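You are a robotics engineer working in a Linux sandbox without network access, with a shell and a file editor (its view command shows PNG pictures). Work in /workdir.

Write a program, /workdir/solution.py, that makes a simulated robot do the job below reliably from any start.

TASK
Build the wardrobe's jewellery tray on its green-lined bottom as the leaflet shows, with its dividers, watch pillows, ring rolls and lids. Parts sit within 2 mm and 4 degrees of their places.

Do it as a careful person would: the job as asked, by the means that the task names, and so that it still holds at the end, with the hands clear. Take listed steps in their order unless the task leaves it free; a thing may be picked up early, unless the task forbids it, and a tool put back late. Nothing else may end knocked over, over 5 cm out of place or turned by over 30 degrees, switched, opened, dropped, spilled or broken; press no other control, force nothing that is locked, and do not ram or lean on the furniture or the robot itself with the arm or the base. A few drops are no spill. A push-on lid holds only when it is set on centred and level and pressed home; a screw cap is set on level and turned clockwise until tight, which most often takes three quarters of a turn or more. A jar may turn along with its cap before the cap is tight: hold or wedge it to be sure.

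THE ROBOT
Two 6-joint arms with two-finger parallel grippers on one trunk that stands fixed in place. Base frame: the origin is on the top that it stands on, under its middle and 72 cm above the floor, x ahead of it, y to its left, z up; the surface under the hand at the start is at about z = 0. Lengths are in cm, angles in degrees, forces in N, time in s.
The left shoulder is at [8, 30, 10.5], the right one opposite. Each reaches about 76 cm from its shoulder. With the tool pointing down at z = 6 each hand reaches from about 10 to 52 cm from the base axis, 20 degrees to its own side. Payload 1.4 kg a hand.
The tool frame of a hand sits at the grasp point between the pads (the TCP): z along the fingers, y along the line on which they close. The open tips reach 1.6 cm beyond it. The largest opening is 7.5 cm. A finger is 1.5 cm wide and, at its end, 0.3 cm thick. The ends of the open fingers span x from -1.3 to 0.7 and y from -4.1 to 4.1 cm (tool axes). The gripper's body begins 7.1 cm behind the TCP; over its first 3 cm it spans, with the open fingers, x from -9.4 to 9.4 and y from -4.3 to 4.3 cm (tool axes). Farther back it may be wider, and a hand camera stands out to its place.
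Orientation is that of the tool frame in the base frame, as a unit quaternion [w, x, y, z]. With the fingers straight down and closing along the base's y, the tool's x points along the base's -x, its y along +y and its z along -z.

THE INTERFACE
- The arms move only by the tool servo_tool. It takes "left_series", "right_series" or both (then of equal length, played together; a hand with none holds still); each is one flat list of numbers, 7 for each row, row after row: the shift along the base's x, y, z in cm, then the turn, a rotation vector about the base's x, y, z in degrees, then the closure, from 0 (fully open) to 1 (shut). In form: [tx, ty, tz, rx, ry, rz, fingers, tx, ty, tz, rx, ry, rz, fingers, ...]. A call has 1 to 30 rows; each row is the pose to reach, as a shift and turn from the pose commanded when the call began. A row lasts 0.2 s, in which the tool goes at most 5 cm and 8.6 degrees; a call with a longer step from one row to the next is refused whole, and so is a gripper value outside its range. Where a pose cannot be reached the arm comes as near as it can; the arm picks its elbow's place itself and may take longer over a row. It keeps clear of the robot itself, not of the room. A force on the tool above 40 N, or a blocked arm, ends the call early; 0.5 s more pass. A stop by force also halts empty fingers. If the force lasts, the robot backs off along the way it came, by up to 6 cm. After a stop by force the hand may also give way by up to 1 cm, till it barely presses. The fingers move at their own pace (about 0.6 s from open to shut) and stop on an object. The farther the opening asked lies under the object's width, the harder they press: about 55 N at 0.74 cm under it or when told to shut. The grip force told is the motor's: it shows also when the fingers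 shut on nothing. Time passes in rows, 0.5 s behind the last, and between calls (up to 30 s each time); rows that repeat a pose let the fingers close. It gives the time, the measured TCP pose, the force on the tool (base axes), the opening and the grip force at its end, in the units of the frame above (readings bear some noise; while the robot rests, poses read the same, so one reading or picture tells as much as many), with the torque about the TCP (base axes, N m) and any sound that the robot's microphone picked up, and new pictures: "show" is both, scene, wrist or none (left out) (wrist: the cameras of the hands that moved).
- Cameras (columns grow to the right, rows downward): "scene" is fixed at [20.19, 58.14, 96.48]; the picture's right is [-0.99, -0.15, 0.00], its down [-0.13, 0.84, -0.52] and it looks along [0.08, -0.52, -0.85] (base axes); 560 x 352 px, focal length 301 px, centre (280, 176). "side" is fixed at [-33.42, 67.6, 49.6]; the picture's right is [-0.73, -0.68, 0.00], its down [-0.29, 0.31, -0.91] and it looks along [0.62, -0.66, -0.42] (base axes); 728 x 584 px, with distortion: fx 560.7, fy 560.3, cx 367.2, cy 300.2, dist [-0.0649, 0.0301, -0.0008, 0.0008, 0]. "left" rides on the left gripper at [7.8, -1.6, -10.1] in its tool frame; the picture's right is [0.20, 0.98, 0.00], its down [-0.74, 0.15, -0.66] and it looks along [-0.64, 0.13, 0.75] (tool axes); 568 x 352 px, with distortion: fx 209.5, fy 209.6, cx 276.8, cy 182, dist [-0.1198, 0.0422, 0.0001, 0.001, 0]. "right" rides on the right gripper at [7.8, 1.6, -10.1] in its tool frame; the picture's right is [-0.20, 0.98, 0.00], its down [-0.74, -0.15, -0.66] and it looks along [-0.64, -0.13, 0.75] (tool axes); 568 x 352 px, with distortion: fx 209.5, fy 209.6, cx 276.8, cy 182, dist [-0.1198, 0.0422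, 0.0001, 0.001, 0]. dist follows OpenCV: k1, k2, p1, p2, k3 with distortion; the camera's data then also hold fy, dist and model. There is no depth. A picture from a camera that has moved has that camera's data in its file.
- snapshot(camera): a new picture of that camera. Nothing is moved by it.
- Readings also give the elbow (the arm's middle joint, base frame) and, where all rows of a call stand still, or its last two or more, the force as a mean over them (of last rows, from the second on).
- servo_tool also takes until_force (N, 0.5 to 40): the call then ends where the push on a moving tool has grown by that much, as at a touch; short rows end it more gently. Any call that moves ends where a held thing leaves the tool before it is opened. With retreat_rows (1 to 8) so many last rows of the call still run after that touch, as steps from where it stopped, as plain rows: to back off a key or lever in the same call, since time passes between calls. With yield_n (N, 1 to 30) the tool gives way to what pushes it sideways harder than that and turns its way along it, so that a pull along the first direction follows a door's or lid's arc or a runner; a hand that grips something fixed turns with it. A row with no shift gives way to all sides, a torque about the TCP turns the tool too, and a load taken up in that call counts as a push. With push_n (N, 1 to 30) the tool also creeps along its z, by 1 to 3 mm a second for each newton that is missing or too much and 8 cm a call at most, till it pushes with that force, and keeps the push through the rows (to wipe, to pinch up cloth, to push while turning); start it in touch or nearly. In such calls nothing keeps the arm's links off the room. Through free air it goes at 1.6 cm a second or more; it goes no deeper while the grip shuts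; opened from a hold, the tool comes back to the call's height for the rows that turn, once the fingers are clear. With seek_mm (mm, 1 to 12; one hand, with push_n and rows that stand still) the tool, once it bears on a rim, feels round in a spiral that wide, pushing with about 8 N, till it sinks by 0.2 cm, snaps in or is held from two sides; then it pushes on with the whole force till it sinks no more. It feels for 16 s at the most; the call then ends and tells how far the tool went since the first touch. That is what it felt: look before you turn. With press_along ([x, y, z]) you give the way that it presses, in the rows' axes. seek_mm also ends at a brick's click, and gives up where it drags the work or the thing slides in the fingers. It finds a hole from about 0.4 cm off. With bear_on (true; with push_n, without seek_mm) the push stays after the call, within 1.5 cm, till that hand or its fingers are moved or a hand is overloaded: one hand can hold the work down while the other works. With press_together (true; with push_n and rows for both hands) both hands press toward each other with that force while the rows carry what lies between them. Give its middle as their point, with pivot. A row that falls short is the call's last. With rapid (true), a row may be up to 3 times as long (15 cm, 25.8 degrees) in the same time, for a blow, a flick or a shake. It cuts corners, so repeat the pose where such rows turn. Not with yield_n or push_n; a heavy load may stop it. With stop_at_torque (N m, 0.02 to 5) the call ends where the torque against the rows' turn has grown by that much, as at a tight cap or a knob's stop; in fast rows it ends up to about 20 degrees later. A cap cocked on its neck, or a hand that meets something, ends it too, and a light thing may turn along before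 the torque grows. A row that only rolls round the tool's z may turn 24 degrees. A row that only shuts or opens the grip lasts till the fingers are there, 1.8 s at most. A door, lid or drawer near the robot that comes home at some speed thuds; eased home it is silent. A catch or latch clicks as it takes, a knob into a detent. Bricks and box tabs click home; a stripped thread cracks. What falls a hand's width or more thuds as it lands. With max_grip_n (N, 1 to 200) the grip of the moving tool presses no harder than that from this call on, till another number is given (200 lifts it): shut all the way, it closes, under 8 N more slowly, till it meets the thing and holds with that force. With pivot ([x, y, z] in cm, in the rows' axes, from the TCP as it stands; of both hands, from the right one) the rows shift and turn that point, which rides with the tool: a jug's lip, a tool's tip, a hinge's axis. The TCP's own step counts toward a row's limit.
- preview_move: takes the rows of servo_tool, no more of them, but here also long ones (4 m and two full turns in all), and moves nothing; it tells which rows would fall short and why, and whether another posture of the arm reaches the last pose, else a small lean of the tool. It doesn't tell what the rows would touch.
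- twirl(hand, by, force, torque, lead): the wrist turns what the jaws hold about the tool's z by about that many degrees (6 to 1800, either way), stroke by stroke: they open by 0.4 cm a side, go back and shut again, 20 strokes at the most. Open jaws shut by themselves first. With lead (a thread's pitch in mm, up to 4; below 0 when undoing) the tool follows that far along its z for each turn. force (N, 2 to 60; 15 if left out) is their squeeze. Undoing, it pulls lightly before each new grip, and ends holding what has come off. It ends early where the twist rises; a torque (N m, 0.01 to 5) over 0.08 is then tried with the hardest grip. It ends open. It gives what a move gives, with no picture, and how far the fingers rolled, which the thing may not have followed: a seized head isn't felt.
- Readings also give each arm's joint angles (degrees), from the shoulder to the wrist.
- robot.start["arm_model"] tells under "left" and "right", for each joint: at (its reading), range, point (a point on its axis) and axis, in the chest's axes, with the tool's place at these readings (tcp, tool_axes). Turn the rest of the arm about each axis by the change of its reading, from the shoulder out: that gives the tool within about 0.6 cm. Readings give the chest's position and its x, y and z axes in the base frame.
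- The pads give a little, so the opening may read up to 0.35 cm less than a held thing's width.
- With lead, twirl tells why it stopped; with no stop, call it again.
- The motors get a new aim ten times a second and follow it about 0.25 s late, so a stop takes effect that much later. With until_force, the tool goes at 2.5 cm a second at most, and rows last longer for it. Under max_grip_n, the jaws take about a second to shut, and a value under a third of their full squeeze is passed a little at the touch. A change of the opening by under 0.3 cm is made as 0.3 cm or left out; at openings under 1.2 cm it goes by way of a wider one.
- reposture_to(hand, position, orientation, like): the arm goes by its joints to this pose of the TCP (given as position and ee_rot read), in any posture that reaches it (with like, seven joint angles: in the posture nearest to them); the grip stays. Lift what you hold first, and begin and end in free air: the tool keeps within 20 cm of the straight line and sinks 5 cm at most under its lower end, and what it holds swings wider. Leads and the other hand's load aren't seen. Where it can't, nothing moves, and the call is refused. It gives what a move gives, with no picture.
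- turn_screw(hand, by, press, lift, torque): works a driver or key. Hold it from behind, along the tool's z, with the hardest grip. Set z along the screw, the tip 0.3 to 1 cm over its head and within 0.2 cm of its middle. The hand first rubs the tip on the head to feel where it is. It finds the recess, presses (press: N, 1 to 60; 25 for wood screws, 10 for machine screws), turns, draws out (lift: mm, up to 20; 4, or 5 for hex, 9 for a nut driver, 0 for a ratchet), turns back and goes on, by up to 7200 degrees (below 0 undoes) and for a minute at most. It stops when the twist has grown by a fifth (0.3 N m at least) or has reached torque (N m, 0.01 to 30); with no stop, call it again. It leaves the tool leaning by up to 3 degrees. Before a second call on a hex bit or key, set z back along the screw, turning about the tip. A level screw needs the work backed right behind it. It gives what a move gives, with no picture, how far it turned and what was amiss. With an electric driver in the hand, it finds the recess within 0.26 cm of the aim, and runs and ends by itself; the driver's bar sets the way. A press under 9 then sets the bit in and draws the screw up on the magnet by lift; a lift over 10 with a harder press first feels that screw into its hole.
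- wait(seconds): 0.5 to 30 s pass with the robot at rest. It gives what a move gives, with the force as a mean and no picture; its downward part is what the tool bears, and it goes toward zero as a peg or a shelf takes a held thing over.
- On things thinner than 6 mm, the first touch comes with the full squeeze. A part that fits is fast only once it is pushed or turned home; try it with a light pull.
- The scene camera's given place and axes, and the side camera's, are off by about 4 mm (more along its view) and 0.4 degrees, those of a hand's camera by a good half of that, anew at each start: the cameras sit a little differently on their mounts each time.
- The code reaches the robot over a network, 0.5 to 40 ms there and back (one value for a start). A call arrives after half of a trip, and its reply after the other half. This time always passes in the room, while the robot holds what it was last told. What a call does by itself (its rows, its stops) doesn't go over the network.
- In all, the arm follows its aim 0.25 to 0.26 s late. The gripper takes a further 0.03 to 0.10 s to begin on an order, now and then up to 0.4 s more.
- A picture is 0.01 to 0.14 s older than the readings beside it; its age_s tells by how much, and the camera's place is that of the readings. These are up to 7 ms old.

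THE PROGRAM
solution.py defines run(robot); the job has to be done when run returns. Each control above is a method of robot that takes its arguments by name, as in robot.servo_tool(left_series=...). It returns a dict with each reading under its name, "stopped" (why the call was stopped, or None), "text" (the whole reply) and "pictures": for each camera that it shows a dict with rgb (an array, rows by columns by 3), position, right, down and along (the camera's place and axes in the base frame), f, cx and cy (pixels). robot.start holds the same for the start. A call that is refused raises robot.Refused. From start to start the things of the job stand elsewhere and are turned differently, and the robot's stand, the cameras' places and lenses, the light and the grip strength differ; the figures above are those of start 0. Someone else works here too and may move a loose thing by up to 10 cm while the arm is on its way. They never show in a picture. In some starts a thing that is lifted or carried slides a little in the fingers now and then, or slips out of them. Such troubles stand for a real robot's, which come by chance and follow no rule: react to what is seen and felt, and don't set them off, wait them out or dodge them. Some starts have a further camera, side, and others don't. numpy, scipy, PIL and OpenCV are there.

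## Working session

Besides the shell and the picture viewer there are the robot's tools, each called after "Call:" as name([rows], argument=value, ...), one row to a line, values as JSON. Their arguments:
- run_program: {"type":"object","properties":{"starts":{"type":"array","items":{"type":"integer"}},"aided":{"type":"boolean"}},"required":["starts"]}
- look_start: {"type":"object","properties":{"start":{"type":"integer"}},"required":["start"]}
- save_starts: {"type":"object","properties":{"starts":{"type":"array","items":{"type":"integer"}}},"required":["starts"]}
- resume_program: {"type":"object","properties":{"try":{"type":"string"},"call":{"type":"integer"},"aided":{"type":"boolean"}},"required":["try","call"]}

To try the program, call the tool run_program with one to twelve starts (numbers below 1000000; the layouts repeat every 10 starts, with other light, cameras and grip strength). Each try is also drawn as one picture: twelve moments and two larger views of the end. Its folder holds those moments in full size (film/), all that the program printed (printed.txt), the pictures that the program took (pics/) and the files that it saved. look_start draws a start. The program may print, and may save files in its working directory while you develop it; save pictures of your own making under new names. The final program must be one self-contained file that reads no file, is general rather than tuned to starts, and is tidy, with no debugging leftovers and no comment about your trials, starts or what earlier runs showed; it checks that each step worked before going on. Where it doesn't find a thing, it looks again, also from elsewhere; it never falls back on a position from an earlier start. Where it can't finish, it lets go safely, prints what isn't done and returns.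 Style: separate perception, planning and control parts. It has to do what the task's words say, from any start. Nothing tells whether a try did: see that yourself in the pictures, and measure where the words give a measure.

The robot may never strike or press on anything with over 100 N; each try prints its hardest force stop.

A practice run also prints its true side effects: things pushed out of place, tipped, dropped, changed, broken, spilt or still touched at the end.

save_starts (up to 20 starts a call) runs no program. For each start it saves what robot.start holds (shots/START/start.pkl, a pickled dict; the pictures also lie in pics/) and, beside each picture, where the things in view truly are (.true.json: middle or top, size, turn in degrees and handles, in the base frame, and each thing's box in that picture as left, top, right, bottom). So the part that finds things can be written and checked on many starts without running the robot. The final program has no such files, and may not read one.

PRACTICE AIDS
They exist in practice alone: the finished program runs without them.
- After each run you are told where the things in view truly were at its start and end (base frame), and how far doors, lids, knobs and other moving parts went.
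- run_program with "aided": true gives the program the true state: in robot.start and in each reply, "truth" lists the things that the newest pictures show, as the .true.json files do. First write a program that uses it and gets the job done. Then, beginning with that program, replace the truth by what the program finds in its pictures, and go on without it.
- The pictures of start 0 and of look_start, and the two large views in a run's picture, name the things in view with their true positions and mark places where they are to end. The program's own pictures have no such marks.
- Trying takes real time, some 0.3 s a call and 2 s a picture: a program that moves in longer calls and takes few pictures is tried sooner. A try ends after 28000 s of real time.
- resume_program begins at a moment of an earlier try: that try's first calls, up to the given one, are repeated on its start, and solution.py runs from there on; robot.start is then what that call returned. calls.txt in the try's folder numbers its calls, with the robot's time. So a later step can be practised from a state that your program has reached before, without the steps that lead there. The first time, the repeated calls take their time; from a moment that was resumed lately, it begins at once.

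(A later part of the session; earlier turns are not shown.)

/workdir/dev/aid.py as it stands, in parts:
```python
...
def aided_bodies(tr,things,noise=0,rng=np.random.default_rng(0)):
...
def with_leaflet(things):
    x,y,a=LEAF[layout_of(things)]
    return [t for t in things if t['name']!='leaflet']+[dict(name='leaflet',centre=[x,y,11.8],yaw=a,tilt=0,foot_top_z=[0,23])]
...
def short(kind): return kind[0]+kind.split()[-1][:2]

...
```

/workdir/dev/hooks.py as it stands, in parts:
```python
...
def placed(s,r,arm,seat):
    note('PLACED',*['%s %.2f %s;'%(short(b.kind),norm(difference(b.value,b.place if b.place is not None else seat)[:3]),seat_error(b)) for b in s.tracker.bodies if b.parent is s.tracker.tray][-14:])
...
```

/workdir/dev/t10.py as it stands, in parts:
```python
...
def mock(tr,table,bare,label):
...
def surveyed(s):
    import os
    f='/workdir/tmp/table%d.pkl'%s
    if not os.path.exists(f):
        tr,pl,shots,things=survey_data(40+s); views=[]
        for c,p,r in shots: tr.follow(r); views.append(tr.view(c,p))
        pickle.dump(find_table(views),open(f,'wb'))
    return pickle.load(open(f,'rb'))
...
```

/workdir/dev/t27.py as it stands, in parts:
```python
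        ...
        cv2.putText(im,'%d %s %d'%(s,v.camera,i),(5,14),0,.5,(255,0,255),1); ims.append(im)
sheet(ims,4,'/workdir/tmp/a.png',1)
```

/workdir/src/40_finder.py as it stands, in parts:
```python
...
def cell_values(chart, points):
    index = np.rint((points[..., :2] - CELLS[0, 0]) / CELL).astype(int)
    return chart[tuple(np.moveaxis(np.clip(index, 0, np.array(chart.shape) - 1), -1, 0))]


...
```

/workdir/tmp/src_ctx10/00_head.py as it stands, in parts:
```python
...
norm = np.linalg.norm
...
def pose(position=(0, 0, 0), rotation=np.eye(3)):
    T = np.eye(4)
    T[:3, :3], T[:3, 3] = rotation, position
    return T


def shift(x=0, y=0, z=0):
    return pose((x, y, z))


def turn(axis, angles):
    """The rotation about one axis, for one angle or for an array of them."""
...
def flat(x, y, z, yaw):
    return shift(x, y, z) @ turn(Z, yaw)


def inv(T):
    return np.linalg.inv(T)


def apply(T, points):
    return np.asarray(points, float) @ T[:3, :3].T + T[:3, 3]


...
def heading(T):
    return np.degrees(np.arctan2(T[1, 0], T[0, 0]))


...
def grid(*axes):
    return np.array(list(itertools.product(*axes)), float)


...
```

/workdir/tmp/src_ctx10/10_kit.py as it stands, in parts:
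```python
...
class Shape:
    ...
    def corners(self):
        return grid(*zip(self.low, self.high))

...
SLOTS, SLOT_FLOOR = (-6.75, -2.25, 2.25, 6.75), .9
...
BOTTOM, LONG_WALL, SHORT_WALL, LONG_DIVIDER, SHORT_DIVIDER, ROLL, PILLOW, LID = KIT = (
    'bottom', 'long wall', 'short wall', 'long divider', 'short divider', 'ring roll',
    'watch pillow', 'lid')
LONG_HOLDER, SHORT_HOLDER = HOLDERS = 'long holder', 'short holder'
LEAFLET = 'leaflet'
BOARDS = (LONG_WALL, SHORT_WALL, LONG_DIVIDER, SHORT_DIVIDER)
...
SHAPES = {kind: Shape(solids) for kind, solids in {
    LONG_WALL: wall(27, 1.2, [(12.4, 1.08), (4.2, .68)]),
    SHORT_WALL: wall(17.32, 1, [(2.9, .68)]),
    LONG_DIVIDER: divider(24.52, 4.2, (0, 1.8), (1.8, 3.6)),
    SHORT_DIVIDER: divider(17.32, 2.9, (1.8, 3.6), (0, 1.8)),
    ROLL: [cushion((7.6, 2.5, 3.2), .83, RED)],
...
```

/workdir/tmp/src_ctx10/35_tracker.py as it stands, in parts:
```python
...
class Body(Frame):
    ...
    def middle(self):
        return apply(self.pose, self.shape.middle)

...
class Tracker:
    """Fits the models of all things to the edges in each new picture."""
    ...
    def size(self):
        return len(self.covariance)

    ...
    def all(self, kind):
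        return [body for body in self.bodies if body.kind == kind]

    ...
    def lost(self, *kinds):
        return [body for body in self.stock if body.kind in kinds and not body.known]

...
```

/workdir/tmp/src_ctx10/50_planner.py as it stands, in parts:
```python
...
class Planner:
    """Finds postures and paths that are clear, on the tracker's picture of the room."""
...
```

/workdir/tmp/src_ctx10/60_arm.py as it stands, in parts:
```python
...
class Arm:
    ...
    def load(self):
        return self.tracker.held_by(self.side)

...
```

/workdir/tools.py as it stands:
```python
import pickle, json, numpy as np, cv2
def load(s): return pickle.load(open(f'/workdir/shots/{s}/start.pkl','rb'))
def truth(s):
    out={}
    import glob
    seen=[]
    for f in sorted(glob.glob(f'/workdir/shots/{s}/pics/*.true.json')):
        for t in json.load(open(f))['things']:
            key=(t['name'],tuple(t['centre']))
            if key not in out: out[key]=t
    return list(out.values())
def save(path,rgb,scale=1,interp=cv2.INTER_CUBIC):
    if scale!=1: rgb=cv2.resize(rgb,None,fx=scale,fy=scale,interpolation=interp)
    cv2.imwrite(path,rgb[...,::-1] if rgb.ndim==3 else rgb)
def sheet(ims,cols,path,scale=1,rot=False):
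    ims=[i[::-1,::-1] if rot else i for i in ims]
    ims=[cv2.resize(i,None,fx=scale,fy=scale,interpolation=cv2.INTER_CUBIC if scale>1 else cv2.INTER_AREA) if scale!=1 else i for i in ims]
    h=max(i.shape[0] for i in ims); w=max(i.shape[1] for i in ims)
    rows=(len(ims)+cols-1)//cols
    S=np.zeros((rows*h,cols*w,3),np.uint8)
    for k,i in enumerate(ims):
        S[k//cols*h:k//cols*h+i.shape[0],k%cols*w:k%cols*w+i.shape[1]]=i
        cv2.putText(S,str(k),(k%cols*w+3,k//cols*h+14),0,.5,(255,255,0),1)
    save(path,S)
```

```bash
cd /workdir && ls dev; cat dev/t10.py; cat src/55_route.py
```

```text
aid.py
att.py
core0.py
cp.py
ed.py
err.py
err2.py
geom.py
hooks.py
lg.sh
lib.py
mon.sh
moves.py
run_aided.py
run_few.py
run_full.py
run_jam.py
run_prev.py
run_prev2.py
run_rim.py
run_survey.py
st1.py
sum.sh
t1.py
t10.py
t11.py
t12.py
t13.py
t14.py
t15.py
t16.py
t17.py
t18.py
t19.py
t2.py
t20.py
t21.py
t22.py
t23.py
t24.py
t25.py
t26.py
t27.py
t28.py
t29.py
t3.py
t30.py
t31.py
t32.py
t4.py
t40.py
t41.py
t42.py
t43.py
t44.py
t5.py
t50.py
t51.py
t52.py
t53.py
t54.py
t55.py
t56.py
t57.py
t6.py
t7.py
t8.py
t9.py
v.py
exec(open('/workdir/dev/lib.py').read())
def mock(tr,table,bare,label):
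    pl=Planner(tr); t0=time.time(); out=[]
    for side in SIDES: tr.hands[side].joints=pl.rest(side)
    def go(side,T):
        q,m=pl.reach(side,T); h=tr.hands[side]; assert m>-.8,m; path=pl.path(side,q); h.joints=q
    def park(side):
        q=pl.rest(side); pl.path(side,q); tr.hands[side].joints=q
    def jobs(): return [(k,p) for k,ps in PLACES.items() for p in ps if not any(b.place is not None and norm((b.place-p)[:3,3])<.1 for b in tr.all(k))]
    def tag(side,g): return '%s%d'%(side[0].upper(),np.degrees(np.arccos(min(1,abs(g.pose[2,2 if g.use!=PASS else 1])))).round())
    held=None
    for it in range(70):
        if not jobs(): break
        kind=jobs()[0][0]; R=Route(pl,bare,kind,[p for k,p in jobs() if k==kind])
        try:
            if held:
                side,body,g=held; h=tr.hands[side]; park(other_side(side)); st=R.next_step(side,body,g)
                if not st: out.append('NOSTEP'); break
                if st.action==FIT:
                    go(side,pl.highest(side,tr.tray.pose@shift(z=ENTRY[kind]+1.3)@st.pose@g.pose@turn(Y,-5*(kind in BOARDS)),(2,1))); body.parent=tr.tray; body.value=body.place=st.pose; held=None
                    h.joints=pl.reach(side,pl.first_reached(side,[body.pose@shift(z=RELEASE.get(kind,0))@g.pose@shift(z=-4*k) for k in (1,.8,.6,.4,0)]))[0]; h.opening=g.width+1
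                elif st.action==STAND:
                    go(side,pl.highest(side,st.pose@g.pose,(5,3.5,2.2))); body.parent=None; body.value=st.pose; held=None; out[-1]+='>(%d,%d,%d)'%(*st.pose[:2,3],heading(st.pose))
                    h.joints=pl.reach(side,body.pose@g.pose@shift(z=-g.depth))[0]; h.opening=g.opening
                else:
                    go(side,st.pose@g.pose); h.opening=g.opening; o=other_side(side); h2=tr.hands[o]; h2.opening=st.grasp.opening; go(o,st.pose@st.grasp.pose@shift(z=-5))
                    h2.joints=pl.reach(o,st.pose@st.grasp.pose)[0]; body.parent=h2; body.value=inv(st.grasp.pose); h.joints=pl.reach(side,st.pose@g.pose@shift(z=-5))[0]; held=o,body,st.grasp; out[-1]+='>H'+tag(o,st.grasp)
            elif not R.is_open():
                p=plan_pull(pl,table,jobs()) or plan_pull(pl,table,jobs()[:1])
                if not p: out.append('NOPULL '+kind); break
                tr.tray.value=pose(p[3])@tr.tray.value; out.append('PULL%s%s'%(p[0][0].upper(),p[3][:2]))
            else:
                p=next(R.choices([b for b in tr.all(kind) if b.place is None]),None)
                if not p: out.append('NO '+kind); break
                side,body,g=p; h=tr.hands[side]; park(other_side(side)); h.opening=g.opening; T=body.pose@g.pose
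                go(side,pl.highest(side,T@shift(z=-g.depth),(5,3.5,2,1))); h.joints=pl.reach(side,pl.highest(side,T,(7,6,5,3.5,2.2)))[0]
                out.append('%s:%s'%(short(kind),tag(side,g))); g=squared(g); body.parent=h; body.value=inv(g.pose); h.opening=g.width; held=side,body,g
        except Trouble as e: out.append(str(e)); break
    print(label,'%.0fs'%(time.time()-t0),'OK' if not jobs() else 'FAIL',*out,flush=True)
def surveyed(s):
    import os
    f='/workdir/tmp/table%d.pkl'%s
    if not os.path.exists(f):
        tr,pl,shots,things=survey_data(40+s); views=[]
        for c,p,r in shots: tr.follow(r); views.append(tr.view(c,p))
        pickle.dump(find_table(views),open(f,'wb'))
    return pickle.load(open(f,'rb'))
if __name__=='__main__':
  for s in map(int,sys.argv[1:]):
    st=load(s); tr=Tracker(st); aided_bodies(tr,with_leaflet(truth(s)+truth(s+10)))
    mock(tr,*surveyed(s),s)


# ======================================================================================
# Planning: how a part gets to its place
# ======================================================================================

# A way to hold a part: the tool's pose in the part's frame, the part's width there, the
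# opening on the way in, how far back the tips clear the part, its use and how unwelcome it is.
Grasp = namedtuple('Grasp', 'pose width opening depth use cost')
FIT, STAND, PASS = 'fit', 'stand', 'pass'       # the most that can be done with a part so held

# What to do next with a held part: FIT it in a seat, STAND it at a pose on the table, or PASS
# it at a pose in the air to the other hand, which takes it with a grasp.
Step = namedtuple('Step', 'action pose grasp', defaults=[None])

# Where a board is held to be fitted, and how unwelcome that is. The hand's camera should see the
# end that goes in first.
MAKESHIFT = 9       # a cost that is only accepted when there is no other way
FITTING_OFFSETS = {LONG_WALL: ((6.4, 0), (8.5, .8), (4.5, 2 * MAKESHIFT), (2.5, 2 * MAKESHIFT + 1)),
                   SHORT_WALL: ((1.6, 0), (4, .8)), LONG_DIVIDER: ((6.2, 0), (8.5, .8)),
                   SHORT_DIVIDER: ((1.3, 0), (0, .8), (5.6, 1.6))}
RELEASE = {ROLL: 2.2, PILLOW: 1.9}      # how far above its place a cushion is let go


def face_grasps(kind, face, width, bite, use, offsets, yaws=(0, 180), leans=(0,)):
    """Grasps whose tips reach so far past a face, which is a pose with its z outward. The
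    offsets along the face come with their costs."""
    grasps, hand = [], LINK_BALLS[LINK_BALLS[:, 0] == 6]
    opening = min(width + (2 if kind in CUSHIONS else 2.4), FULL_OPENING)
    tilts = (0, -10, 10, -20, 20, -30, 30, -40) + (40, -50) * (use != FIT)
    for yaw, (offset, cost), lean, tilt in itertools.product(yaws, offsets, leans, tilts):
        T = face @ turn(Z, yaw) @ shift(offset, 0, -bite) @ turn(X, lean) \
            @ shift(z=FINGERTIP * (bite > 1)) @ turn(Y, tilt) @ shift(z=FINGERTIP * (bite <= 1)) \
            @ turn(X, 180)
        if (SHAPES[kind].distance(apply(T, hand[:, 1:4])) > hand[:, 4] + .4).all():
            grasps.append(Grasp(T, width, opening, bite + .9, use,
                                cost + abs(tilt) / 12 + abs(lean) / 3 + .3 * (yaw % 90 > 0)))
    return grasps


@cache
def top_grasps(kind, use):
    """Grasps from above, to fit a part or to stand it elsewhere."""
    length, width, height = SHAPES[kind].size
    top, leans = shift(z=height), (0,) if use == FIT else (0, -8, 8, -16, 16, -25, 25)
    if kind == LID:
        return face_grasps(kind, top, 1.2, 1.4, use, [(0, 0)], range(0, 360, 30), leans)
    if kind in CUSHIONS:
        offsets = [(0, 0)] + [(-2, 3), (2, 3)] * (use != FIT)
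        return face_grasps(kind, top, width, 1.7 if kind == ROLL else 1.95, use, offsets, leans=leans)
    offsets = FITTING_OFFSETS[kind] if use == FIT else \
        [(x, abs(x) / 6) for x in (0, 1.5, -1.5, 6.2, -6.2, 10.5, -10.5) if abs(x) < length / 2 - 2]
    return face_grasps(kind, top, width, 2.05, use, offsets, leans=leans)


@cache
def tumbled_grasps(kind):
    """Grasps on a part that lies on its side or on its top."""
    length, width, height = SHAPES[kind].size
    offsets = [(x, abs(abs(x) - 4.5) / 6) for x in (0, 2, -2, 4.5, -4.5, 8, -8) if abs(x) < length / 2 - 1]
    grasps = face_grasps(kind, turn(X, 180), width, .95 if kind == LID else 2, PASS, offsets)
    for angle in (90, -90) * (kind != LID):
        side = shift(z=height / 2) @ turn(X, angle) @ shift(z=width / 2)
        grasps += face_grasps(kind, side, height, min(width - .12, 1.9), PASS, offsets)
    return grasps


def squared(grasp):
    """A grasp as it is once the pads have turned a thin part square to themselves."""
    if grasp.width > 2:
        return grasp
    closing = grasp.pose[:3, Y]
    axis = np.eye(3)[np.abs(closing).argmax()] * np.sign(closing[np.abs(closing).argmax()])
    return grasp._replace(pose=nudge(grasp.pose, np.r_[0, 0, 0, np.degrees(np.cross(closing, axis))]))


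def visits(T, grasp):
    """The tool's poses in taking a part from poses T: on it, drawn back, and lifting it."""
    tool = T @ grasp.pose
    return np.stack([tool, tool @ shift(z=-grasp.depth), shift(z=2.2) @ tool], -3)


class Route:
    """Plans how parts of one kind get to some places in the tray."""

    def __init__(self, planner, bare_table, kind, places, least=LIMIT_MARGIN + .5):
        self.planner, self.tracker, self.bare_table = planner, planner.tracker, bare_table
        self.kind, self.shape, self.least = kind, SHAPES[kind], least
        self.seats = seats(kind, places)

    def fittings(self, side, grasps):
        """Yields (grasp, seat) for the grasps with which an arm can fill a place, each costed for
        that too, the best first."""
        heights, done = (RELEASE.get(self.kind, 0), ENTRY[self.kind], ENTRY[self.kind] + 1.3), set()
        parts = np.array([[self.tracker.tray.pose @ shift(z=h) @ seat for h in heights]
                          for seat in self.seats])
        dips = turn(Y, (0, 0, -5 * (self.kind in BOARDS)))
        tools = np.concatenate([parts @ grasp.pose @ dips for grasp in grasps])
        costs = np.repeat([grasp.cost for grasp in grasps], len(parts))
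        for cost, i, q in self.planner.ranked(side, tools, costs, self.least):
            grasp, seat = divmod(i, len(parts))
            if grasp not in done and (self.planner.gaps(side, q, grasps[grasp].width + .8)
                                      > (.8, -.4 if self.kind in CUSHIONS else .1, 0, 1)).all():
                done.add(grasp)
                yield grasps[grasp]._replace(cost=cost), self.seats[seat]

    def is_open(self):
        """Whether an arm reaches one of the places."""
        return any(next(self.fittings(side, top_grasps(self.kind, FIT)), None) for side in SIDES)

    @cached_property
    def fitting(self):
        """For each arm the grasps that are worth using to fit a part."""
        found = {side: [grasp for grasp, _ in self.fittings(side, top_grasps(self.kind, FIT))]
                 for side in SIDES}
        best = min((grasp.cost for side in SIDES for grasp in found[side]), default=0)
        return {side: [g for g in found[side] if g.cost < best + MAKESHIFT] for side in SIDES}

    def picks(self, side, body, T, grasps, room=.3, elbow_room=1):
        """Yields the grasps, with their costs, by which an arm can take a part from pose T."""
        grasps = [grasp for grasp in grasps if (T @ grasp.pose)[Z, Z] < -.5]
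        tools = np.array([visits(T, grasp) for grasp in grasps])
        for cost, i, q in self.planner.ranked(side, tools, np.array([grasp.cost for grasp in grasps])):
            gaps = self.planner.gaps(side, q, grasps[i].opening, skip=(body,)).min(0)
            if (gaps > (.8, room, -.6, elbow_room)).all():
                yield grasps[i]._replace(cost=cost + 2 * max(0, 1 - gaps[3]))

    def choices(self, bodies, whim=0):
        """Yields the (side, part, grasp) to start with, the best first. A whim varies the order."""
        def options(grasps_of, count, *rooms):
            found = [(grasp.cost + whim * self.planner.rng.random(), side, body, grasp)
                     for body in bodies for side in SIDES for grasp in itertools.islice(
                         self.picks(side, body, body.pose, grasps_of(side, body), *rooms), count)]
            return [option[1:] for option in sorted(found, key=lambda option: option[0])]

        def any_grasps(_, body):
            grasps = top_grasps(self.kind, STAND) + tumbled_grasps(self.kind)
            in_slot = self.kind in BOARDS and body.pose[Z, 3] > .5
            return [g for g in grasps if not in_slot or abs(g.pose[Z, Y]) < .1 or g.use == PASS]

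        for demands in ((5, .3, 1), (8, -.1, 1), (20, -.1, -3)):
            yield from options(lambda side, _: self.fitting[side], *demands)
            for side, body, grasp in options(any_grasps, *demands):
                if self.next_step(side, body, squared(grasp)):
                    yield side, body, grasp

    def next_step(self, side, body, grasp, passes=2):
        """What brings a part that is held with a grasp nearer to its place, or None."""
        if grasp.use == FIT:
            for _, seat in self.fittings(side, [grasp]):
                return Step(FIT, seat)
        if grasp.use != PASS and (spot := self.spot(side, body, grasp)) is not None:
            return Step(STAND, spot)
        taker = other_side(side)
        for grasps in (self.fitting[taker], top_grasps(self.kind, STAND)) if passes else ():
            for offer, taken in itertools.islice(self.hand_overs(side, body, grasp, grasps), 3):
                if self.next_step(taker, body, taken, passes - 1):
                    return Step(PASS, offer, taken)
        return None

    def free_spots(self, body):
        """Poses on the bare table that are clear of other things, and how clear each is."""
        x, y, yaw = np.random.default_rng(0).uniform((4, -60, -180), (58, 60, 180), (6000, 3)).T
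        spots = turn(Z, yaw)
        spots[:, :2, 3] = np.c_[x, y]
        outline = apply_each(spots, self.shape.skin[self.shape.skin[:, Z] < .01])
        on_table = cell_values(self.bare_table, outline).all(1)
        room = self.planner.distance(outline[on_table] + (0, 0, .4), (body,)).min(1)
        return spots[on_table][room > 1.5], room[room > 1.5]

    def spot(self, side, body, grasp, anywhere=False):
        """Where an arm can stand a part so that it can be taken again to be fitted, or None."""
        spots, room = self.free_spots(body)
        costs = np.full(len(spots), 0. if anywhere else np.inf)
        for taker in SIDES:
            for other in self.fitting[taker][:24]:
                margin = self.planner.reach(taker, shift(z=3) @ spots @ other.pose)[1]
                costs = np.minimum(costs, np.where(margin > 6, other.cost + 12 / margin.clip(1), np.inf))
        costs += 6 / np.minimum(room, 6) + np.maximum(0, 15 - spots[:, X, 3]) / 4
        spots, costs = spots[np.isfinite(costs)], costs[np.isfinite(costs)]
        for _, i, q in self.planner.ranked(side, visits(spots, grasp), costs)[:40]:
            if (self.planner.gaps(side, q, grasp.opening, skip=(body,)) > (1.2, .8, -.6, 1.5)).all() and (
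                    anywhere or any(next(self.picks(taker, body, spots[i], self.fitting[taker], .8), None)
                                    for taker in SIDES)):
                return spots[i]
        return None

    def hand_overs(self, side, body, grasp, grasps):
        """Yields (pose, grasp) for where an arm can offer a part, and how the other can take it."""
        taker, planner = other_side(side), self.planner
        grasps = [g for g in grasps if abs(g.pose[Z, Y]) < .1 and (
            self.kind == LID or abs(g.pose[X, 3] - grasp.pose[X, 3]) > min(5.5, self.shape.size[X] / 4))]
        offers = np.array([flat(x, y, z, yaw) @ turn(X, roll) @ turn(Y, pitch)
                           for x, y, z, yaw, roll, pitch in np.random.default_rng(0).uniform(
                               (18, -14, 11, -180, -100, -20), (40, 14, 24, 180, 100, 20), (3000, 6))])

        def both_ends(T):
            return np.stack([T, T @ shift(z=-5)], -3)

        given = planner.ranked(side, both_ends(offers @ grasp.pose), 0, 8)[:150] if grasps else []
        options = [(cost + more, i, q, k, q2) for cost, i, q in given for more, k, q2 in planner.ranked(
            taker, both_ends(offers[i] @ np.array([g.pose for g in grasps])),
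            np.array([g.cost for g in grasps]), 8)[:8]]
        done = set()
        for _, i, q, k, q2 in sorted(options, key=lambda option: option[0])[:400]:
            giver = np.vstack([np.c_[planner.balls(side, posture, grasp.opening)] for posture in q])
            arm = apply(inv(offers[i]), self.tracker.hands[taker].balls_at(q2[0]))
            if k not in done and (self.shape.distance(arm) - BALL_RADII).min() > .4 \
                    and planner.gaps(taker, q2, grasps[k].opening, None, (body,), giver).min() > 1.5 \
                    and planner.gaps(side, q, grasp.opening, apply(inv(grasp.pose), self.shape.skin),
                                     (body,)).min() > 3:
                done.add(k)
                yield offers[i], grasps[k]


def plan_pull(planner, table, jobs):
    """How to pull the tray by a fitted wall until the places of some (kind, place) are all well
    within reach: (side, wall, grasp, the shift of the tray), or None."""
    tracker, tray = planner.tracker, planner.tracker.tray
    home, parts = tray.value, [body for body in tracker.bodies if tray in (body, body.parent)]
    for step in sorted(grid(np.arange(-16, 9, 1.5), np.arange(-15, 16, 1.5), (0,)), key=norm)[1:]:
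        swept = apply(home, tray.shape.skin) + np.linspace(.2, 1, 5)[:, None, None] * step
        if planner.distance(swept, parts).min() < .8 or not cell_values(table, swept).all():
            continue
        tray.value = pose(step) @ home
        blocked = next((i for i, (kind, place) in enumerate(jobs)
                        if not Route(planner, None, kind, [place], 9).is_open()), None)
        tray.value = home
        if blocked is not None:
            jobs = [jobs[blocked]] + jobs[:blocked] + jobs[blocked + 1:]
            continue
        options = []
        for wall, side in itertools.product(parts, SIDES):
            grasps = top_grasps(wall.kind, STAND) if wall.kind in (LONG_WALL, SHORT_WALL) else []
            grasps = [g._replace(cost=g.cost + norm(np.cross((wall.pose @ g.pose - home)[:3, 3], step)[Z])
                                 / norm(step)) for g in grasps if abs(g.pose[Z, Y]) < .1
                      and planner.reach(side, pose(1.2 * step) @ wall.pose @ g.pose)[1] > 5]
            picks = Route(planner, None, wall.kind, []).picks(side, wall, wall.pose, grasps)
            options += [(side, wall, grasp, step) for grasp in itertools.islice(picks, 1)]
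        if options:
            return min(options, key=lambda option: option[2].cost)
    return None
```

```bash
cd /workdir && cat src/50_planner.py
```

```text
# ======================================================================================
# Planning: clear postures and paths
# ======================================================================================

LIMIT_MARGIN = 2.5      # degrees kept from the joint limits
STRAY = np.array([12, 10, 12, 12, 6, 35])       # how far the joints stray on a detour
CRUISING_HEIGHT = 8     # above all things that may have come to lie on the table unseen


def parked(side):
    """Postures in which an arm is turned away from the other, the best first."""
    return RAISED + np.outer((60, 75, 45, 90), np.eye(6)[0]) * (-1 if side == 'left' else 1)


def along_way(stops):
    """Postures, at most two degrees apart, along a way through some stops."""
    return np.vstack([np.linspace(a, b, 2 + int(np.abs(b - a).max() / 2))[1:]
                      for a, b in zip(stops, stops[1:])])


class Planner:
    """Finds postures and paths that are clear, on the tracker's picture of the room."""

    def __init__(self, tracker):
        self.tracker, self.rng = tracker, np.random.default_rng(0)

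    def distance(self, points, skip=()):
        """How far points are from the nearest thing that no hand holds."""
        least = np.full(points.shape[:-1], 99.)
        low, high = points.reshape(-1, 3).min(0), points.reshape(-1, 3).max(0)
        for body in self.tracker.resting:
            if body not in skip:
                middle = body.middle
                if norm(middle - middle.clip(low, high)) < norm(body.shape.size) / 2 + 9:
                    least = np.minimum(least, body.shape.distance(apply(inv(body.pose), points)))
        return least

    def balls(self, side, q, opening, load=None):
        """Centres and radii of all that moves with an arm; load is the points of a held part."""
        hand = self.tracker.hands[side]
        points = finger_points(opening) if load is None else np.vstack([finger_points(opening), load])
        return np.concatenate([hand.balls_at(q), apply_each(hand.pose_at(q), points)], -2), \
            np.r_[BALL_RADII, np.zeros(len(points))]

    def load_of(self, side):
        body = self.tracker.held_by(side)
        return apply(body.value, body.shape.skin) if body else None

    def partner_of(self, side):
        """The balls of the other arm, as it stands."""
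        other = self.tracker.hands[other_side(side)]
        return np.c_[self.balls(other.side, other.joints, other.opening, self.load_of(other.side))]

    def gaps(self, side, q, opening, load=None, skip=(), partner=None):
        """For each posture: how far the arm is from things, how far its fingers and load are,
        how high all that is over the table, and how far it is from where the robot would stop
        it for meeting itself. Unless its balls are given, the other arm is taken as parked."""
        centres, radii = self.balls(side, q, opening, load)
        stand, hand, arm = np.searchsorted(LINK_BALLS[:, 0], (2, 6, 7))
        room = self.distance(centres[:, stand:], skip) - radii[stand:]
        own = norm(centres[:, hand:, None] - centres[:, None, :stand], axis=3) - radii[:stand] - 1
        foot = FOOT.distance(centres[:, hand:] - self.tracker.hands[side].chain.base)
        if partner is None:
            partner = np.c_[self.balls(other_side(side), parked(other_side(side))[0], FULL_OPENING)]
        fixed = np.vstack([MAST_BALLS, partner])
        others = (cdist(centres.reshape(-1, 3), fixed[:, :3]) - fixed[:, 3] - .5).min(1)
        others = others.reshape(len(q), -1)
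        others[:, hand:] = np.min([others[:, hand:], own.min(2), foot], 0)
        return np.c_[room[:, :arm - stand].min(1), room[:, arm - stand:].min(1),
                     (centres[..., Z] - radii)[:, stand:].min(1), (others - radii).min(1)]

    def present_gaps(self, side, q):
        return self.gaps(side, q, self.tracker.hands[side].opening, self.load_of(side), (),
                         self.partner_of(side))

    def reach(self, side, poses):
        """The joint readings for tool poses, and their margins from the limits."""
        hand = self.tracker.hands[side]
        q = hand.readings_for(np.asarray(poses))
        return q, hand.chain.margin(q)

    def first_reached(self, side, poses):
        """The first of some tool poses that an arm reaches, or else the last."""
        return poses[np.r_[self.reach(side, poses)[1][:-1] > LIMIT_MARGIN, True].argmax()]

    def highest(self, side, T, heights):
        """The tool pose raised by the first of these heights that the arm reaches."""
        return self.first_reached(side, [shift(z=height) @ T for height in (*heights, 0)])

    def ranked(self, side, poses, costs, least=LIMIT_MARGIN + .5):
        """Of candidates with some tool poses each: (cost, index, postures) of those that the arm
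        reaches, the most comfortable first."""
        if not len(poses):
            return []
        q, margin = self.reach(side, poses)
        margin = margin.min(1)
        costs = costs + 8 / np.maximum(margin, 1) + np.abs(q[:, 0, 4] - 90) / 60 \
            + np.maximum(0, np.abs(q[:, 0, 0]) - 90) / 8
        return [(costs[i], i, q[i]) for i in np.argsort(costs) if margin[i] > least]

    def detours(self, start, goal):
        """The straight way, and random ways round and above it, the shortest first."""
        ways = [np.array([start, goal])]
        for wildness in np.linspace(.1, 1, 260):
            shares = np.sort(self.rng.uniform(-.1, 1.1, self.rng.integers(1, 4)).clip(0, 1))
            stops = start + np.outer(shares, goal - start)
            stops += self.rng.uniform(0, 1) * (RAISED - stops) * (0, 1, 1, 1, 1, 0)
            stops += wildness * self.rng.normal(size=stops.shape) * STRAY
            ways.append(np.vstack([start, stops, goal]))
        return sorted(ways, key=lambda way: norm(np.diff(way.T).T * (1, 1, 1, .6, .6, .4), axis=1).sum())

    def varied(self, way):
        """A way with some of its stops moved at random, and with more stops if it had few."""
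        while len(way) < 6:
            longest = np.abs(np.diff(way, axis=0)).max(1).argmax()
            way = np.insert(way, longest + 1, way[longest:longest + 2].mean(0), 0)
        moved = np.r_[0, self.rng.random(len(way) - 2) < .5, 0]
        return way + np.outer(moved, self.rng.random() * self.rng.normal(size=6) * STRAY)

    def path(self, side, goal):
        """Postures from the present one to the goal: the shortest clear way of many tried. If
        none is clear, the best of them is varied until it is."""
        hand = self.tracker.hands[side]
        ways = self.detours(hand.joints, goal)
        ends = ways[0][[0, -1]]
        at_ends = self.present_gaps(side, ends)

        def lack(q):
            """By what share postures miss the gaps wanted, which grow away from the ends."""
            away = np.abs(q[:, None] - ends).max(2, keepdims=True)
            wanted = np.minimum((3, 3, CRUISING_HEIGHT, 2.5), (at_ends + away / 12).min(1) - .2)
            missing = ((wanted - self.present_gaps(side, q)) / np.maximum(wanted, .5)).max(1)
            return .8 * missing.max() + .2 * missing.clip(0).mean()

        best, kept, least = [], ways[0], np.inf
        for trial in range(1500):
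            way = ways[trial] if trial < len(ways) else self.varied(kept)
            if (hand.chain.margin(way[1:-1]) > LIMIT_MARGIN).all():
                q = along_way(way)
                if lack(q[::4]) + len(q) / 400 < least and (cost := lack(q) + len(q) / 400) < least:
                    best, kept, least = q, way, cost
            if least - len(best) / 400 < .04 + (trial > len(ways)) * trial / 2500:
                return best
        raise Trouble(f'there is no clear way for the {side} arm')

    def rest(self, side):
        """A posture in which an arm is out of the other's way."""
        q = parked(side)
        return q[np.argmax(np.minimum(self.gaps(side, q, FULL_OPENING).min(1), 4))]

    def viewpoint(self, side, target, radius, lowest, unlike=()):
        """A posture, with the fingers above a height, from which a hand's camera sees the
        surroundings of a point closely and steeply, and not from where it has before."""
        hand, lens = self.tracker.hands[side], self.tracker.lenses[side]
        azimuth = np.degrees(np.arctan2(*(target - hand.chain.base)[1::-1])).clip(-100, 100)
        q = self.rng.uniform((-45 - azimuth, -45, 40, 55, 30, -112),
                             (45 - azimuth, 50, 135, 84, 150, 112), (5000, 6))
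        tools = hand.pose_at(q)
        fine = (tools[:, Z, 3] > lowest) & (hand.chain.margin(q) > LIMIT_MARGIN) & (np.abs(q[:, 0]) < 95)
        q, cameras = q[fine], tools[fine] @ self.tracker.cameras[side].value
        points = target + radius * grid(*[np.linspace(-1, 1, 4)] * 2, (0,))
        rays = cameras[:, None, :3, 3] - points
        merit = (lens.shows(apply_each(inv(cameras), points)) * rays[..., Z] ** 2
                 / norm(rays, axis=2) ** 3).mean(1)
        for place in unlike:
            merit *= np.minimum(1, norm(cameras[:, :3, 3] - place, axis=1) / 20)
        q = q[np.argsort(-merit / (1 + np.abs(q - hand.joints).sum(1) / 2000))[:60]]
        return q[np.argmax(np.minimum(self.present_gaps(side, q).min(1), 4))]
```

```bash
cd /workdir && grep -l "mock\|t10" dev/t*.py; for f in $(grep -l "mock\|t10" dev/t*.py | grep -v t10.py); do echo "#### $f"; head -c 2500 $f; echo; done; cat dev/lib.py
```

```text
dev/t10.py
import sys,pickle,time,glob; sys.path[:0]=['/workdir','/workdir/dev']
from tools import *
for f in sorted(glob.glob('/workdir/src/[0-9]*.py')): exec(compile(open(f).read(),f,'exec'))
np.set_printoptions(linewidth=200,precision=2,suppress=True)
exec(open('/workdir/dev/aid.py').read())
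```

```bash
cd /workdir && cat > dev/t60.py <<'E'
exec(open('/workdir/dev/t10.py').read().split("if __name__")[0])
S=np.zeros((2*420,5*340,3),np.uint8)
def draw_layout(tr,table,bare,label):
    im=np.full((420,340,3),60,np.uint8)
    def px(p): return (int(170-p[1]*2),int(260-p[0]*2.0))
    P=grid(np.arange(-40,100,.5),np.arange(-85,85,.5),(0,))
    for m,c in ((table,(110,110,110)),(bare,(170,170,170))):
        for p in P[cell_values(m,P)]: im[px(p)[::-1]]=c
    for b in tr.bodies:
        h=cv2.convexHull(np.array([px(p) for p in apply(b.pose,b.shape.corners())]))
        col={BOTTOM:(0,150,0),ROLL:(0,0,255),PILLOW:(255,255,255),LID:(0,200,255),LEAFLET:(255,100,0),LONG_WALL:(20,50,100),SHORT_WALL:(20,50,100)}.get(b.kind,(100,220,240))
        cv2.polylines(im,[h],True,col,1) if b.kind in HOLDERS else cv2.fillConvexPoly(im,h,col)
    for y in (30,-30): cv2.circle(im,px((8,y)),8,(0,0,0),-1); cv2.circle(im,px((8,y)),110,(255,0,255),1)
    cv2.putText(im,str(label),(5,20),0,.7,(0,255,255),2); return im
if __name__=='__main__':
  for s in range(10):
    st=load(s); tr=Tracker(st); aided_bodies(tr,with_leaflet(truth(s)+truth(s+10)))
    S[s//5*420:s//5*420+420,s%5*340:s%5*340+340]=draw_layout(tr,*surveyed(s),s)
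    print(s,*['%s(%.0f,%.0f,%d|%.0f)'%(short(b.kind),*b.middle[:2],heading(b.pose),min(norm(b.middle[:2]-(8,y)) for y in (30,-30))) for b in tr.bodies if b.kind not in BOARDS or b.pose[2,3]<.7])
  cv2.imwrite('/workdir/tmp/a.png',S)
E
python dev/t60.py
```

```text
0 rro(29,-54,-97|32) rro(35,-52,-85|34) wpi(55,31,-100|47) wpi(53,7,46|50) lli(43,-24,-95|35) lli(41,-46,100|37) bbo(25,-2,-160|33) lho(29,35,-83|22) sho(28,-31,1|20) lle(60,-25,-90|53)
1 lwa(12,5,72|25) rro(12,-48,-161|18) rro(13,-59,-105|30) wpi(59,19,81|52) wpi(57,8,-148|54) lli(45,-41,-83|39) lli(25,-69,177|43) bbo(32,-9,-176|32) lho(31,19,-97|26) sho(30,-45,-3|27) lle(64,-50,-93|59)
2 lwa(15,46,-77|18) rro(12,10,-11|20) rro(21,-30,-95|13) wpi(63,34,74|55) wpi(48,33,-19|40) lli(56,22,-67|48) lli(57,10,91|53) bbo(32,13,-93|29) lho(34,50,-89|33) sho(26,-14,0|25) lle(63,-22,-93|56)
3 lwa(56,10,-87|52) rro(3,-48,-49|19) rro(24,-71,-33|44) wpi(41,14,116|37) wpi(5,-11,170|20) lli(48,-25,75|40) lli(38,-45,-86|33) bbo(29,-23,-91|22) lho(17,10,-102|23) sho(24,-52,9|27) lle(57,-54,-94|55)
4 rro(28,-20,148|23) rro(32,-27,20|24) wpi(38,64,127|45) wpi(15,20,97|12) lli(14,1,105|29) lli(43,-10,-93|40) bbo(48,25,-169|41) lho(21,56,-85|29) sho(30,-4,-4|34) lle(60,-10,-90|56)
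5 lwa(6,53,45|23) rro(16,16,-71|16) rro(21,-26,171|14) wpi(56,56,-123|55) wpi(54,36,-76|46) lli(54,26,145|46) lli(42,-29,71|34) bbo(32,22,-91|25) lho(29,55,-87|32) sho(33,-9,-26|33) lle(59,-10,-92|55)
6 lwa(4,64,-107|34) rro(8,14,-151|16) rro(40,-23,-69|33) wpi(52,55,94|50) wpi(50,42,2|44) lli(45,2,-92|46) lli(36,-9,-77|35) bbo(33,22,-90|26) lho(15,54,-113|25) sho(20,-7,18|26) lle(63,-2,-94|61)
7 lwa(4,47,143|17) rro(12,7,-129|23) rro(28,-30,-122|20) wpi(47,44,-162|42) wpi(57,56,-31|56) lli(44,3,-90|45) lli(35,-21,-179|28) bbo(41,27,5|33) lho(31,55,-91|34) sho(30,-4,3|34) lle(61,-8,-84|58)
8 lwa(9,52,55|23) lwa(53,37,96|46) rro(31,-23,-39|24) rro(42,-29,-38|34) wpi(43,55,-92|43) wpi(61,51,-114|57) lli(44,3,-90|45) lli(43,-10,-96|40) bbo(26,23,86|20) lho(29,57,-98|34) sho(26,-4,4|31) lle(61,-11,-90|56)
9 lwa(2,49,73|20) rro(24,-34,-156|16) rro(37,-24,46|29) wpi(44,57,3|45) wpi(49,39,69|42) lli(39,-2,-90|41) lli(39,-12,-92|36) bbo(29,20,10|23) lho(26,55,-86|31) sho(21,-13,-22|21) lle(56,-17,-93|50)
```

View /workdir/tmp/a.png

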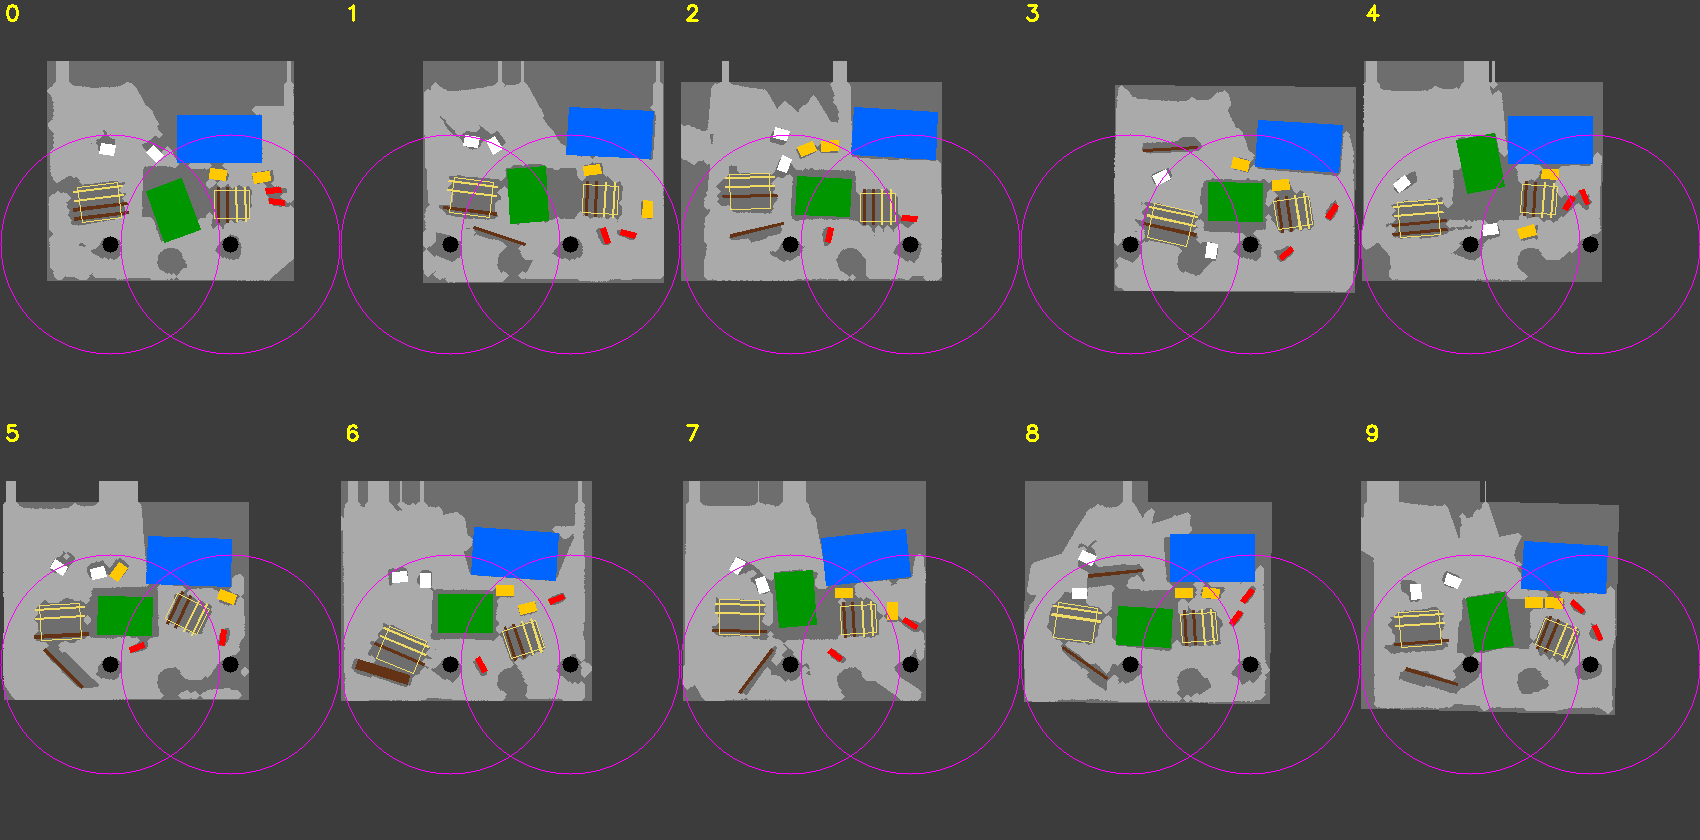

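```bash
cd /workdir && grep -n "def cell_values" -A12 src/*.py | cut -d- -f3- | head -20; grep -n "^CELL\|^MAP\|^FOOT\|^MAST" src/*.py; grep -n "def put" -A10 src/35_tracker.py; cat > dev/t61.py <<'E'
"""random layouts through the planner mock: t61.py FROM TO"""
exec(open('/workdir/dev/t60.py').read().split("if __name__")[0].replace("S=np","_S=np"))
def layout(seed):
    rng=np.random.default_rng(seed); s=seed%10; st=load(s); ref=Tracker(st); aided_bodies(ref,with_leaflet(truth(s)+truth(s+10)))
    table,bare0=surveyed(s); tr=Tracker(st); pl=Planner(tr)
    P=grid(np.arange(-40,100,.25),np.arange(-100,100,.25),(0,))
    bare=ndimage.binary_erosion(table,iterations=3)
    sp=[.1]*3+[.3]*3; placed=[]
    def ok(kind,T,gap,lo=0,hi=99):
        pts=apply(T,SHAPES[kind].skin); mid=apply(T,SHAPES[kind].middle)
        d=min(norm(mid[:2]-(8,y)) for y in (30,-30))
        if not lo<d<hi or mid[0]<2 or not cell_values(bare,pts).all(): return False
        if min(norm(pts[:,:2]-c,axis=1).min() for c in ((6,30),(6,-30)))<7.5 or norm(pts[:,:2]-(0,0),axis=1).min()<9: return False
        for k,U in placed:
            q=apply(inv(U),pts); q[:,2]=SHAPES[k].middle[2]; b=np.maximum(np.abs(q-SHAPES[k].middle)-SHAPES[k].size/2,0)
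            q=apply(inv(T),apply(U,SHAPES[k].skin)); c=np.maximum(np.abs(q-SHAPES[kind].middle)-SHAPES[kind].size/2,0)
            if norm(b,axis=1).min()<gap or norm(c,axis=1).min()<gap/2: return False
        return True
    def put(kind,T): tr.put(tr.lost(kind)[0],T,sp); placed.append((kind,T))
    def sample(kind,f,*a):
        for _ in range(3000):
            T=f()
            if ok(kind,T,*a): put(kind,T); return T
        raise ValueError
    L=ref.all(LEAFLET)[0].pose; put(LEAFLET,L); y0=L[1,3]+27
    sample(BOTTOM,lambda:flat(rng.uniform(24,42) if rng.random()<.85 else rng.uniform(42,50),y0+rng.normal(5,6),.3,90*rng.integers(4)+rng.normal(0,10)),2,18,43)
    loose=[LONG_WALL]*rng.choice(3,p=(.2,.65,.15))
    if rng.random()<.15: loose.append(rng.choice([SHORT_WALL,LONG_DIVIDER,SHORT_DIVIDER]))
    for hk,dy,kinds,yaw in ((LONG_HOLDER,38,(LONG_WALL,)*2+(LONG_DIVIDER,)*2,-95),(SHORT_HOLDER,-24,(SHORT_WALL,)*2+(SHORT_DIVIDER,)*2,0)):
        H=sample(hk,lambda:flat(rng.uniform(15,35),y0+dy+rng.normal(0,5),0,yaw+rng.normal(0,12)),3.5 if hk==LONG_HOLDER else 2,18,36)
        left=list(loose)
        for kind,y in zip(kinds,SLOTS if hk==LONG_HOLDER else SLOTS[::-1]):
            if kind in left: left.remove(kind); continue
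            put(kind,H@flat(0,y,SLOT_FLOOR,180*rng.integers(2)))
    def anywhere(): return flat(rng.uniform(2,65),rng.uniform(-80,80),0,rng.uniform(-180,180))
    for kind in loose:
        lying=rng.random()<(.15 if kind==LONG_WALL else .5); w,h=SHAPES[kind].size[1:]
        sample(kind,lambda:anywhere()@(shift(z=w/2)@turn(X,rng.choice([90,-90]))@shift(z=-h/2) if lying else np.eye(4)),2,17,53)
    for kind,hi in ((PILLOW,57),(LID,54),(ROLL,48)):
        for _ in range(2): sample(kind,anywhere,1.5,12,hi)
    cells=cell_points() if 'cell_points' in globals() else None
    return tr,table,bare
if __name__=='__main__':
    for seed in (range(int(sys.argv[1]),int(sys.argv[2]),int(sys.argv[3])) if len(sys.argv)==4 else map(int,sys.argv[1].split(','))):
        try: tr,table,bare=layout(seed)
        except ValueError: print(seed,'no layout',flush=True); continue
        cv2.imwrite('/workdir/tmp/lay%d.png'%seed,draw_layout(tr,table,bare,seed))
        try: mock(tr,table,bare,seed)
        except AssertionError as e: print(seed,'FAIL assert',e,flush=True)
E
export OMP_NUM_THREADS=1 OPENBLAS_NUM_THREADS=1; (timeout 500 python dev/t61.py 0 20 2 > tmp/r0.txt 2>&1 &) ; timeout 500 python dev/t61.py 1 20 2 > tmp/r1.txt 2>&1; cat tmp/r0.txt tmp/r1.txt | cut -c1-260
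```

```text
src/40_finder.py:17:def cell_values(chart, points):
    index = np.rint((points[..., :2] - CELLS[0, 0]) / CELL).astype(int)
    return chart[tuple(np.moveaxis(np.clip(index, 0, np.array(chart.shape) - 1), -1, 0))]


def blend(views, images, z=0, normal=(0, 0, 1)):
    """Sums an image of each view over the cells at a height; close views along a normal count
    most."""
    points, total = np.dstack([CELLS, np.full(CELLS.shape[:2], z)]), 0
    for view, image in zip(views, images):
        rays = view.pose[:3, 3] - points
        weight = view.shows(points) * view.focal[0] * (rays @ normal) / (rays ** 2).sum(2)
        total = total + np.maximum(weight, 0)[..., None] * sample(image, view.project(points)[0])
src/20_arm_model.py:89:FOOT = box((-6, 7.5), 22.5, (-9, 5.7), UNKNOWN)      # the room kept free round an arm's base
src/20_arm_model.py:90:MAST_BALLS = np.vstack([(0, 0, 2, 6), row_of_balls(0, (0, 0, 7), (-12, 0, 48), 4, 10)[:, 1:]])
src/40_finder.py:7:CELL = .5
src/40_finder.py:8:CELLS = np.dstack(np.mgrid[-20:90:CELL, -95:95:CELL])
215:    def put(self, body, value, spread, parent=None):
216-        """Starts anew from a guess at a body's pose."""
217-        body.value, body.parent, body.known, body.evidence = value, parent, True, np.zeros(4)
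218-        self.forget(body.slot, spread)
219-
220-    def lose(self, body):
221-        """Takes a body as gone from where it was."""
222-        body.value, body.parent, body.place, body.known = body.pose, None, None, False
223-
224-    def attach(self, body, parent, spread):
225-        """Lets a body move with another frame from now on, or with none."""
Traceback (most recent call last):
  File "/workdir/dev/t61.py", line 2, in <module>
    exec(open('/workdir/dev/t60.py').read().split("if __name__")[0].replace("S=np","_S=np"))
    ~~~~^^^^^^^^^^^^^^^^^^^^^^^^^^^^^^^^^^^^^^^^^^^^^^^^^^^^^^^^^^^^^^^^^^^^^^^^^^^^^^^^^^^^
  File "<string>", line 1
    exec(open('/workdir/dev/t10.py').read().split("
                                                  ^
SyntaxError: unterminated string literal (detected at line 1)
Traceback (most recent call last):
  File "/workdir/dev/t61.py", line 2, in <module>
    exec(open('/workdir/dev/t60.py').read().split("if __name__")[0].replace("S=np","_S=np"))
    ~~~~^^^^^^^^^^^^^^^^^^^^^^^^^^^^^^^^^^^^^^^^^^^^^^^^^^^^^^^^^^^^^^^^^^^^^^^^^^^^^^^^^^^^
  File "<string>", line 1
    exec(open('/workdir/dev/t10.py').read().split("
                                                  ^
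SyntaxError: unterminated string literal (detected at line 1)
```

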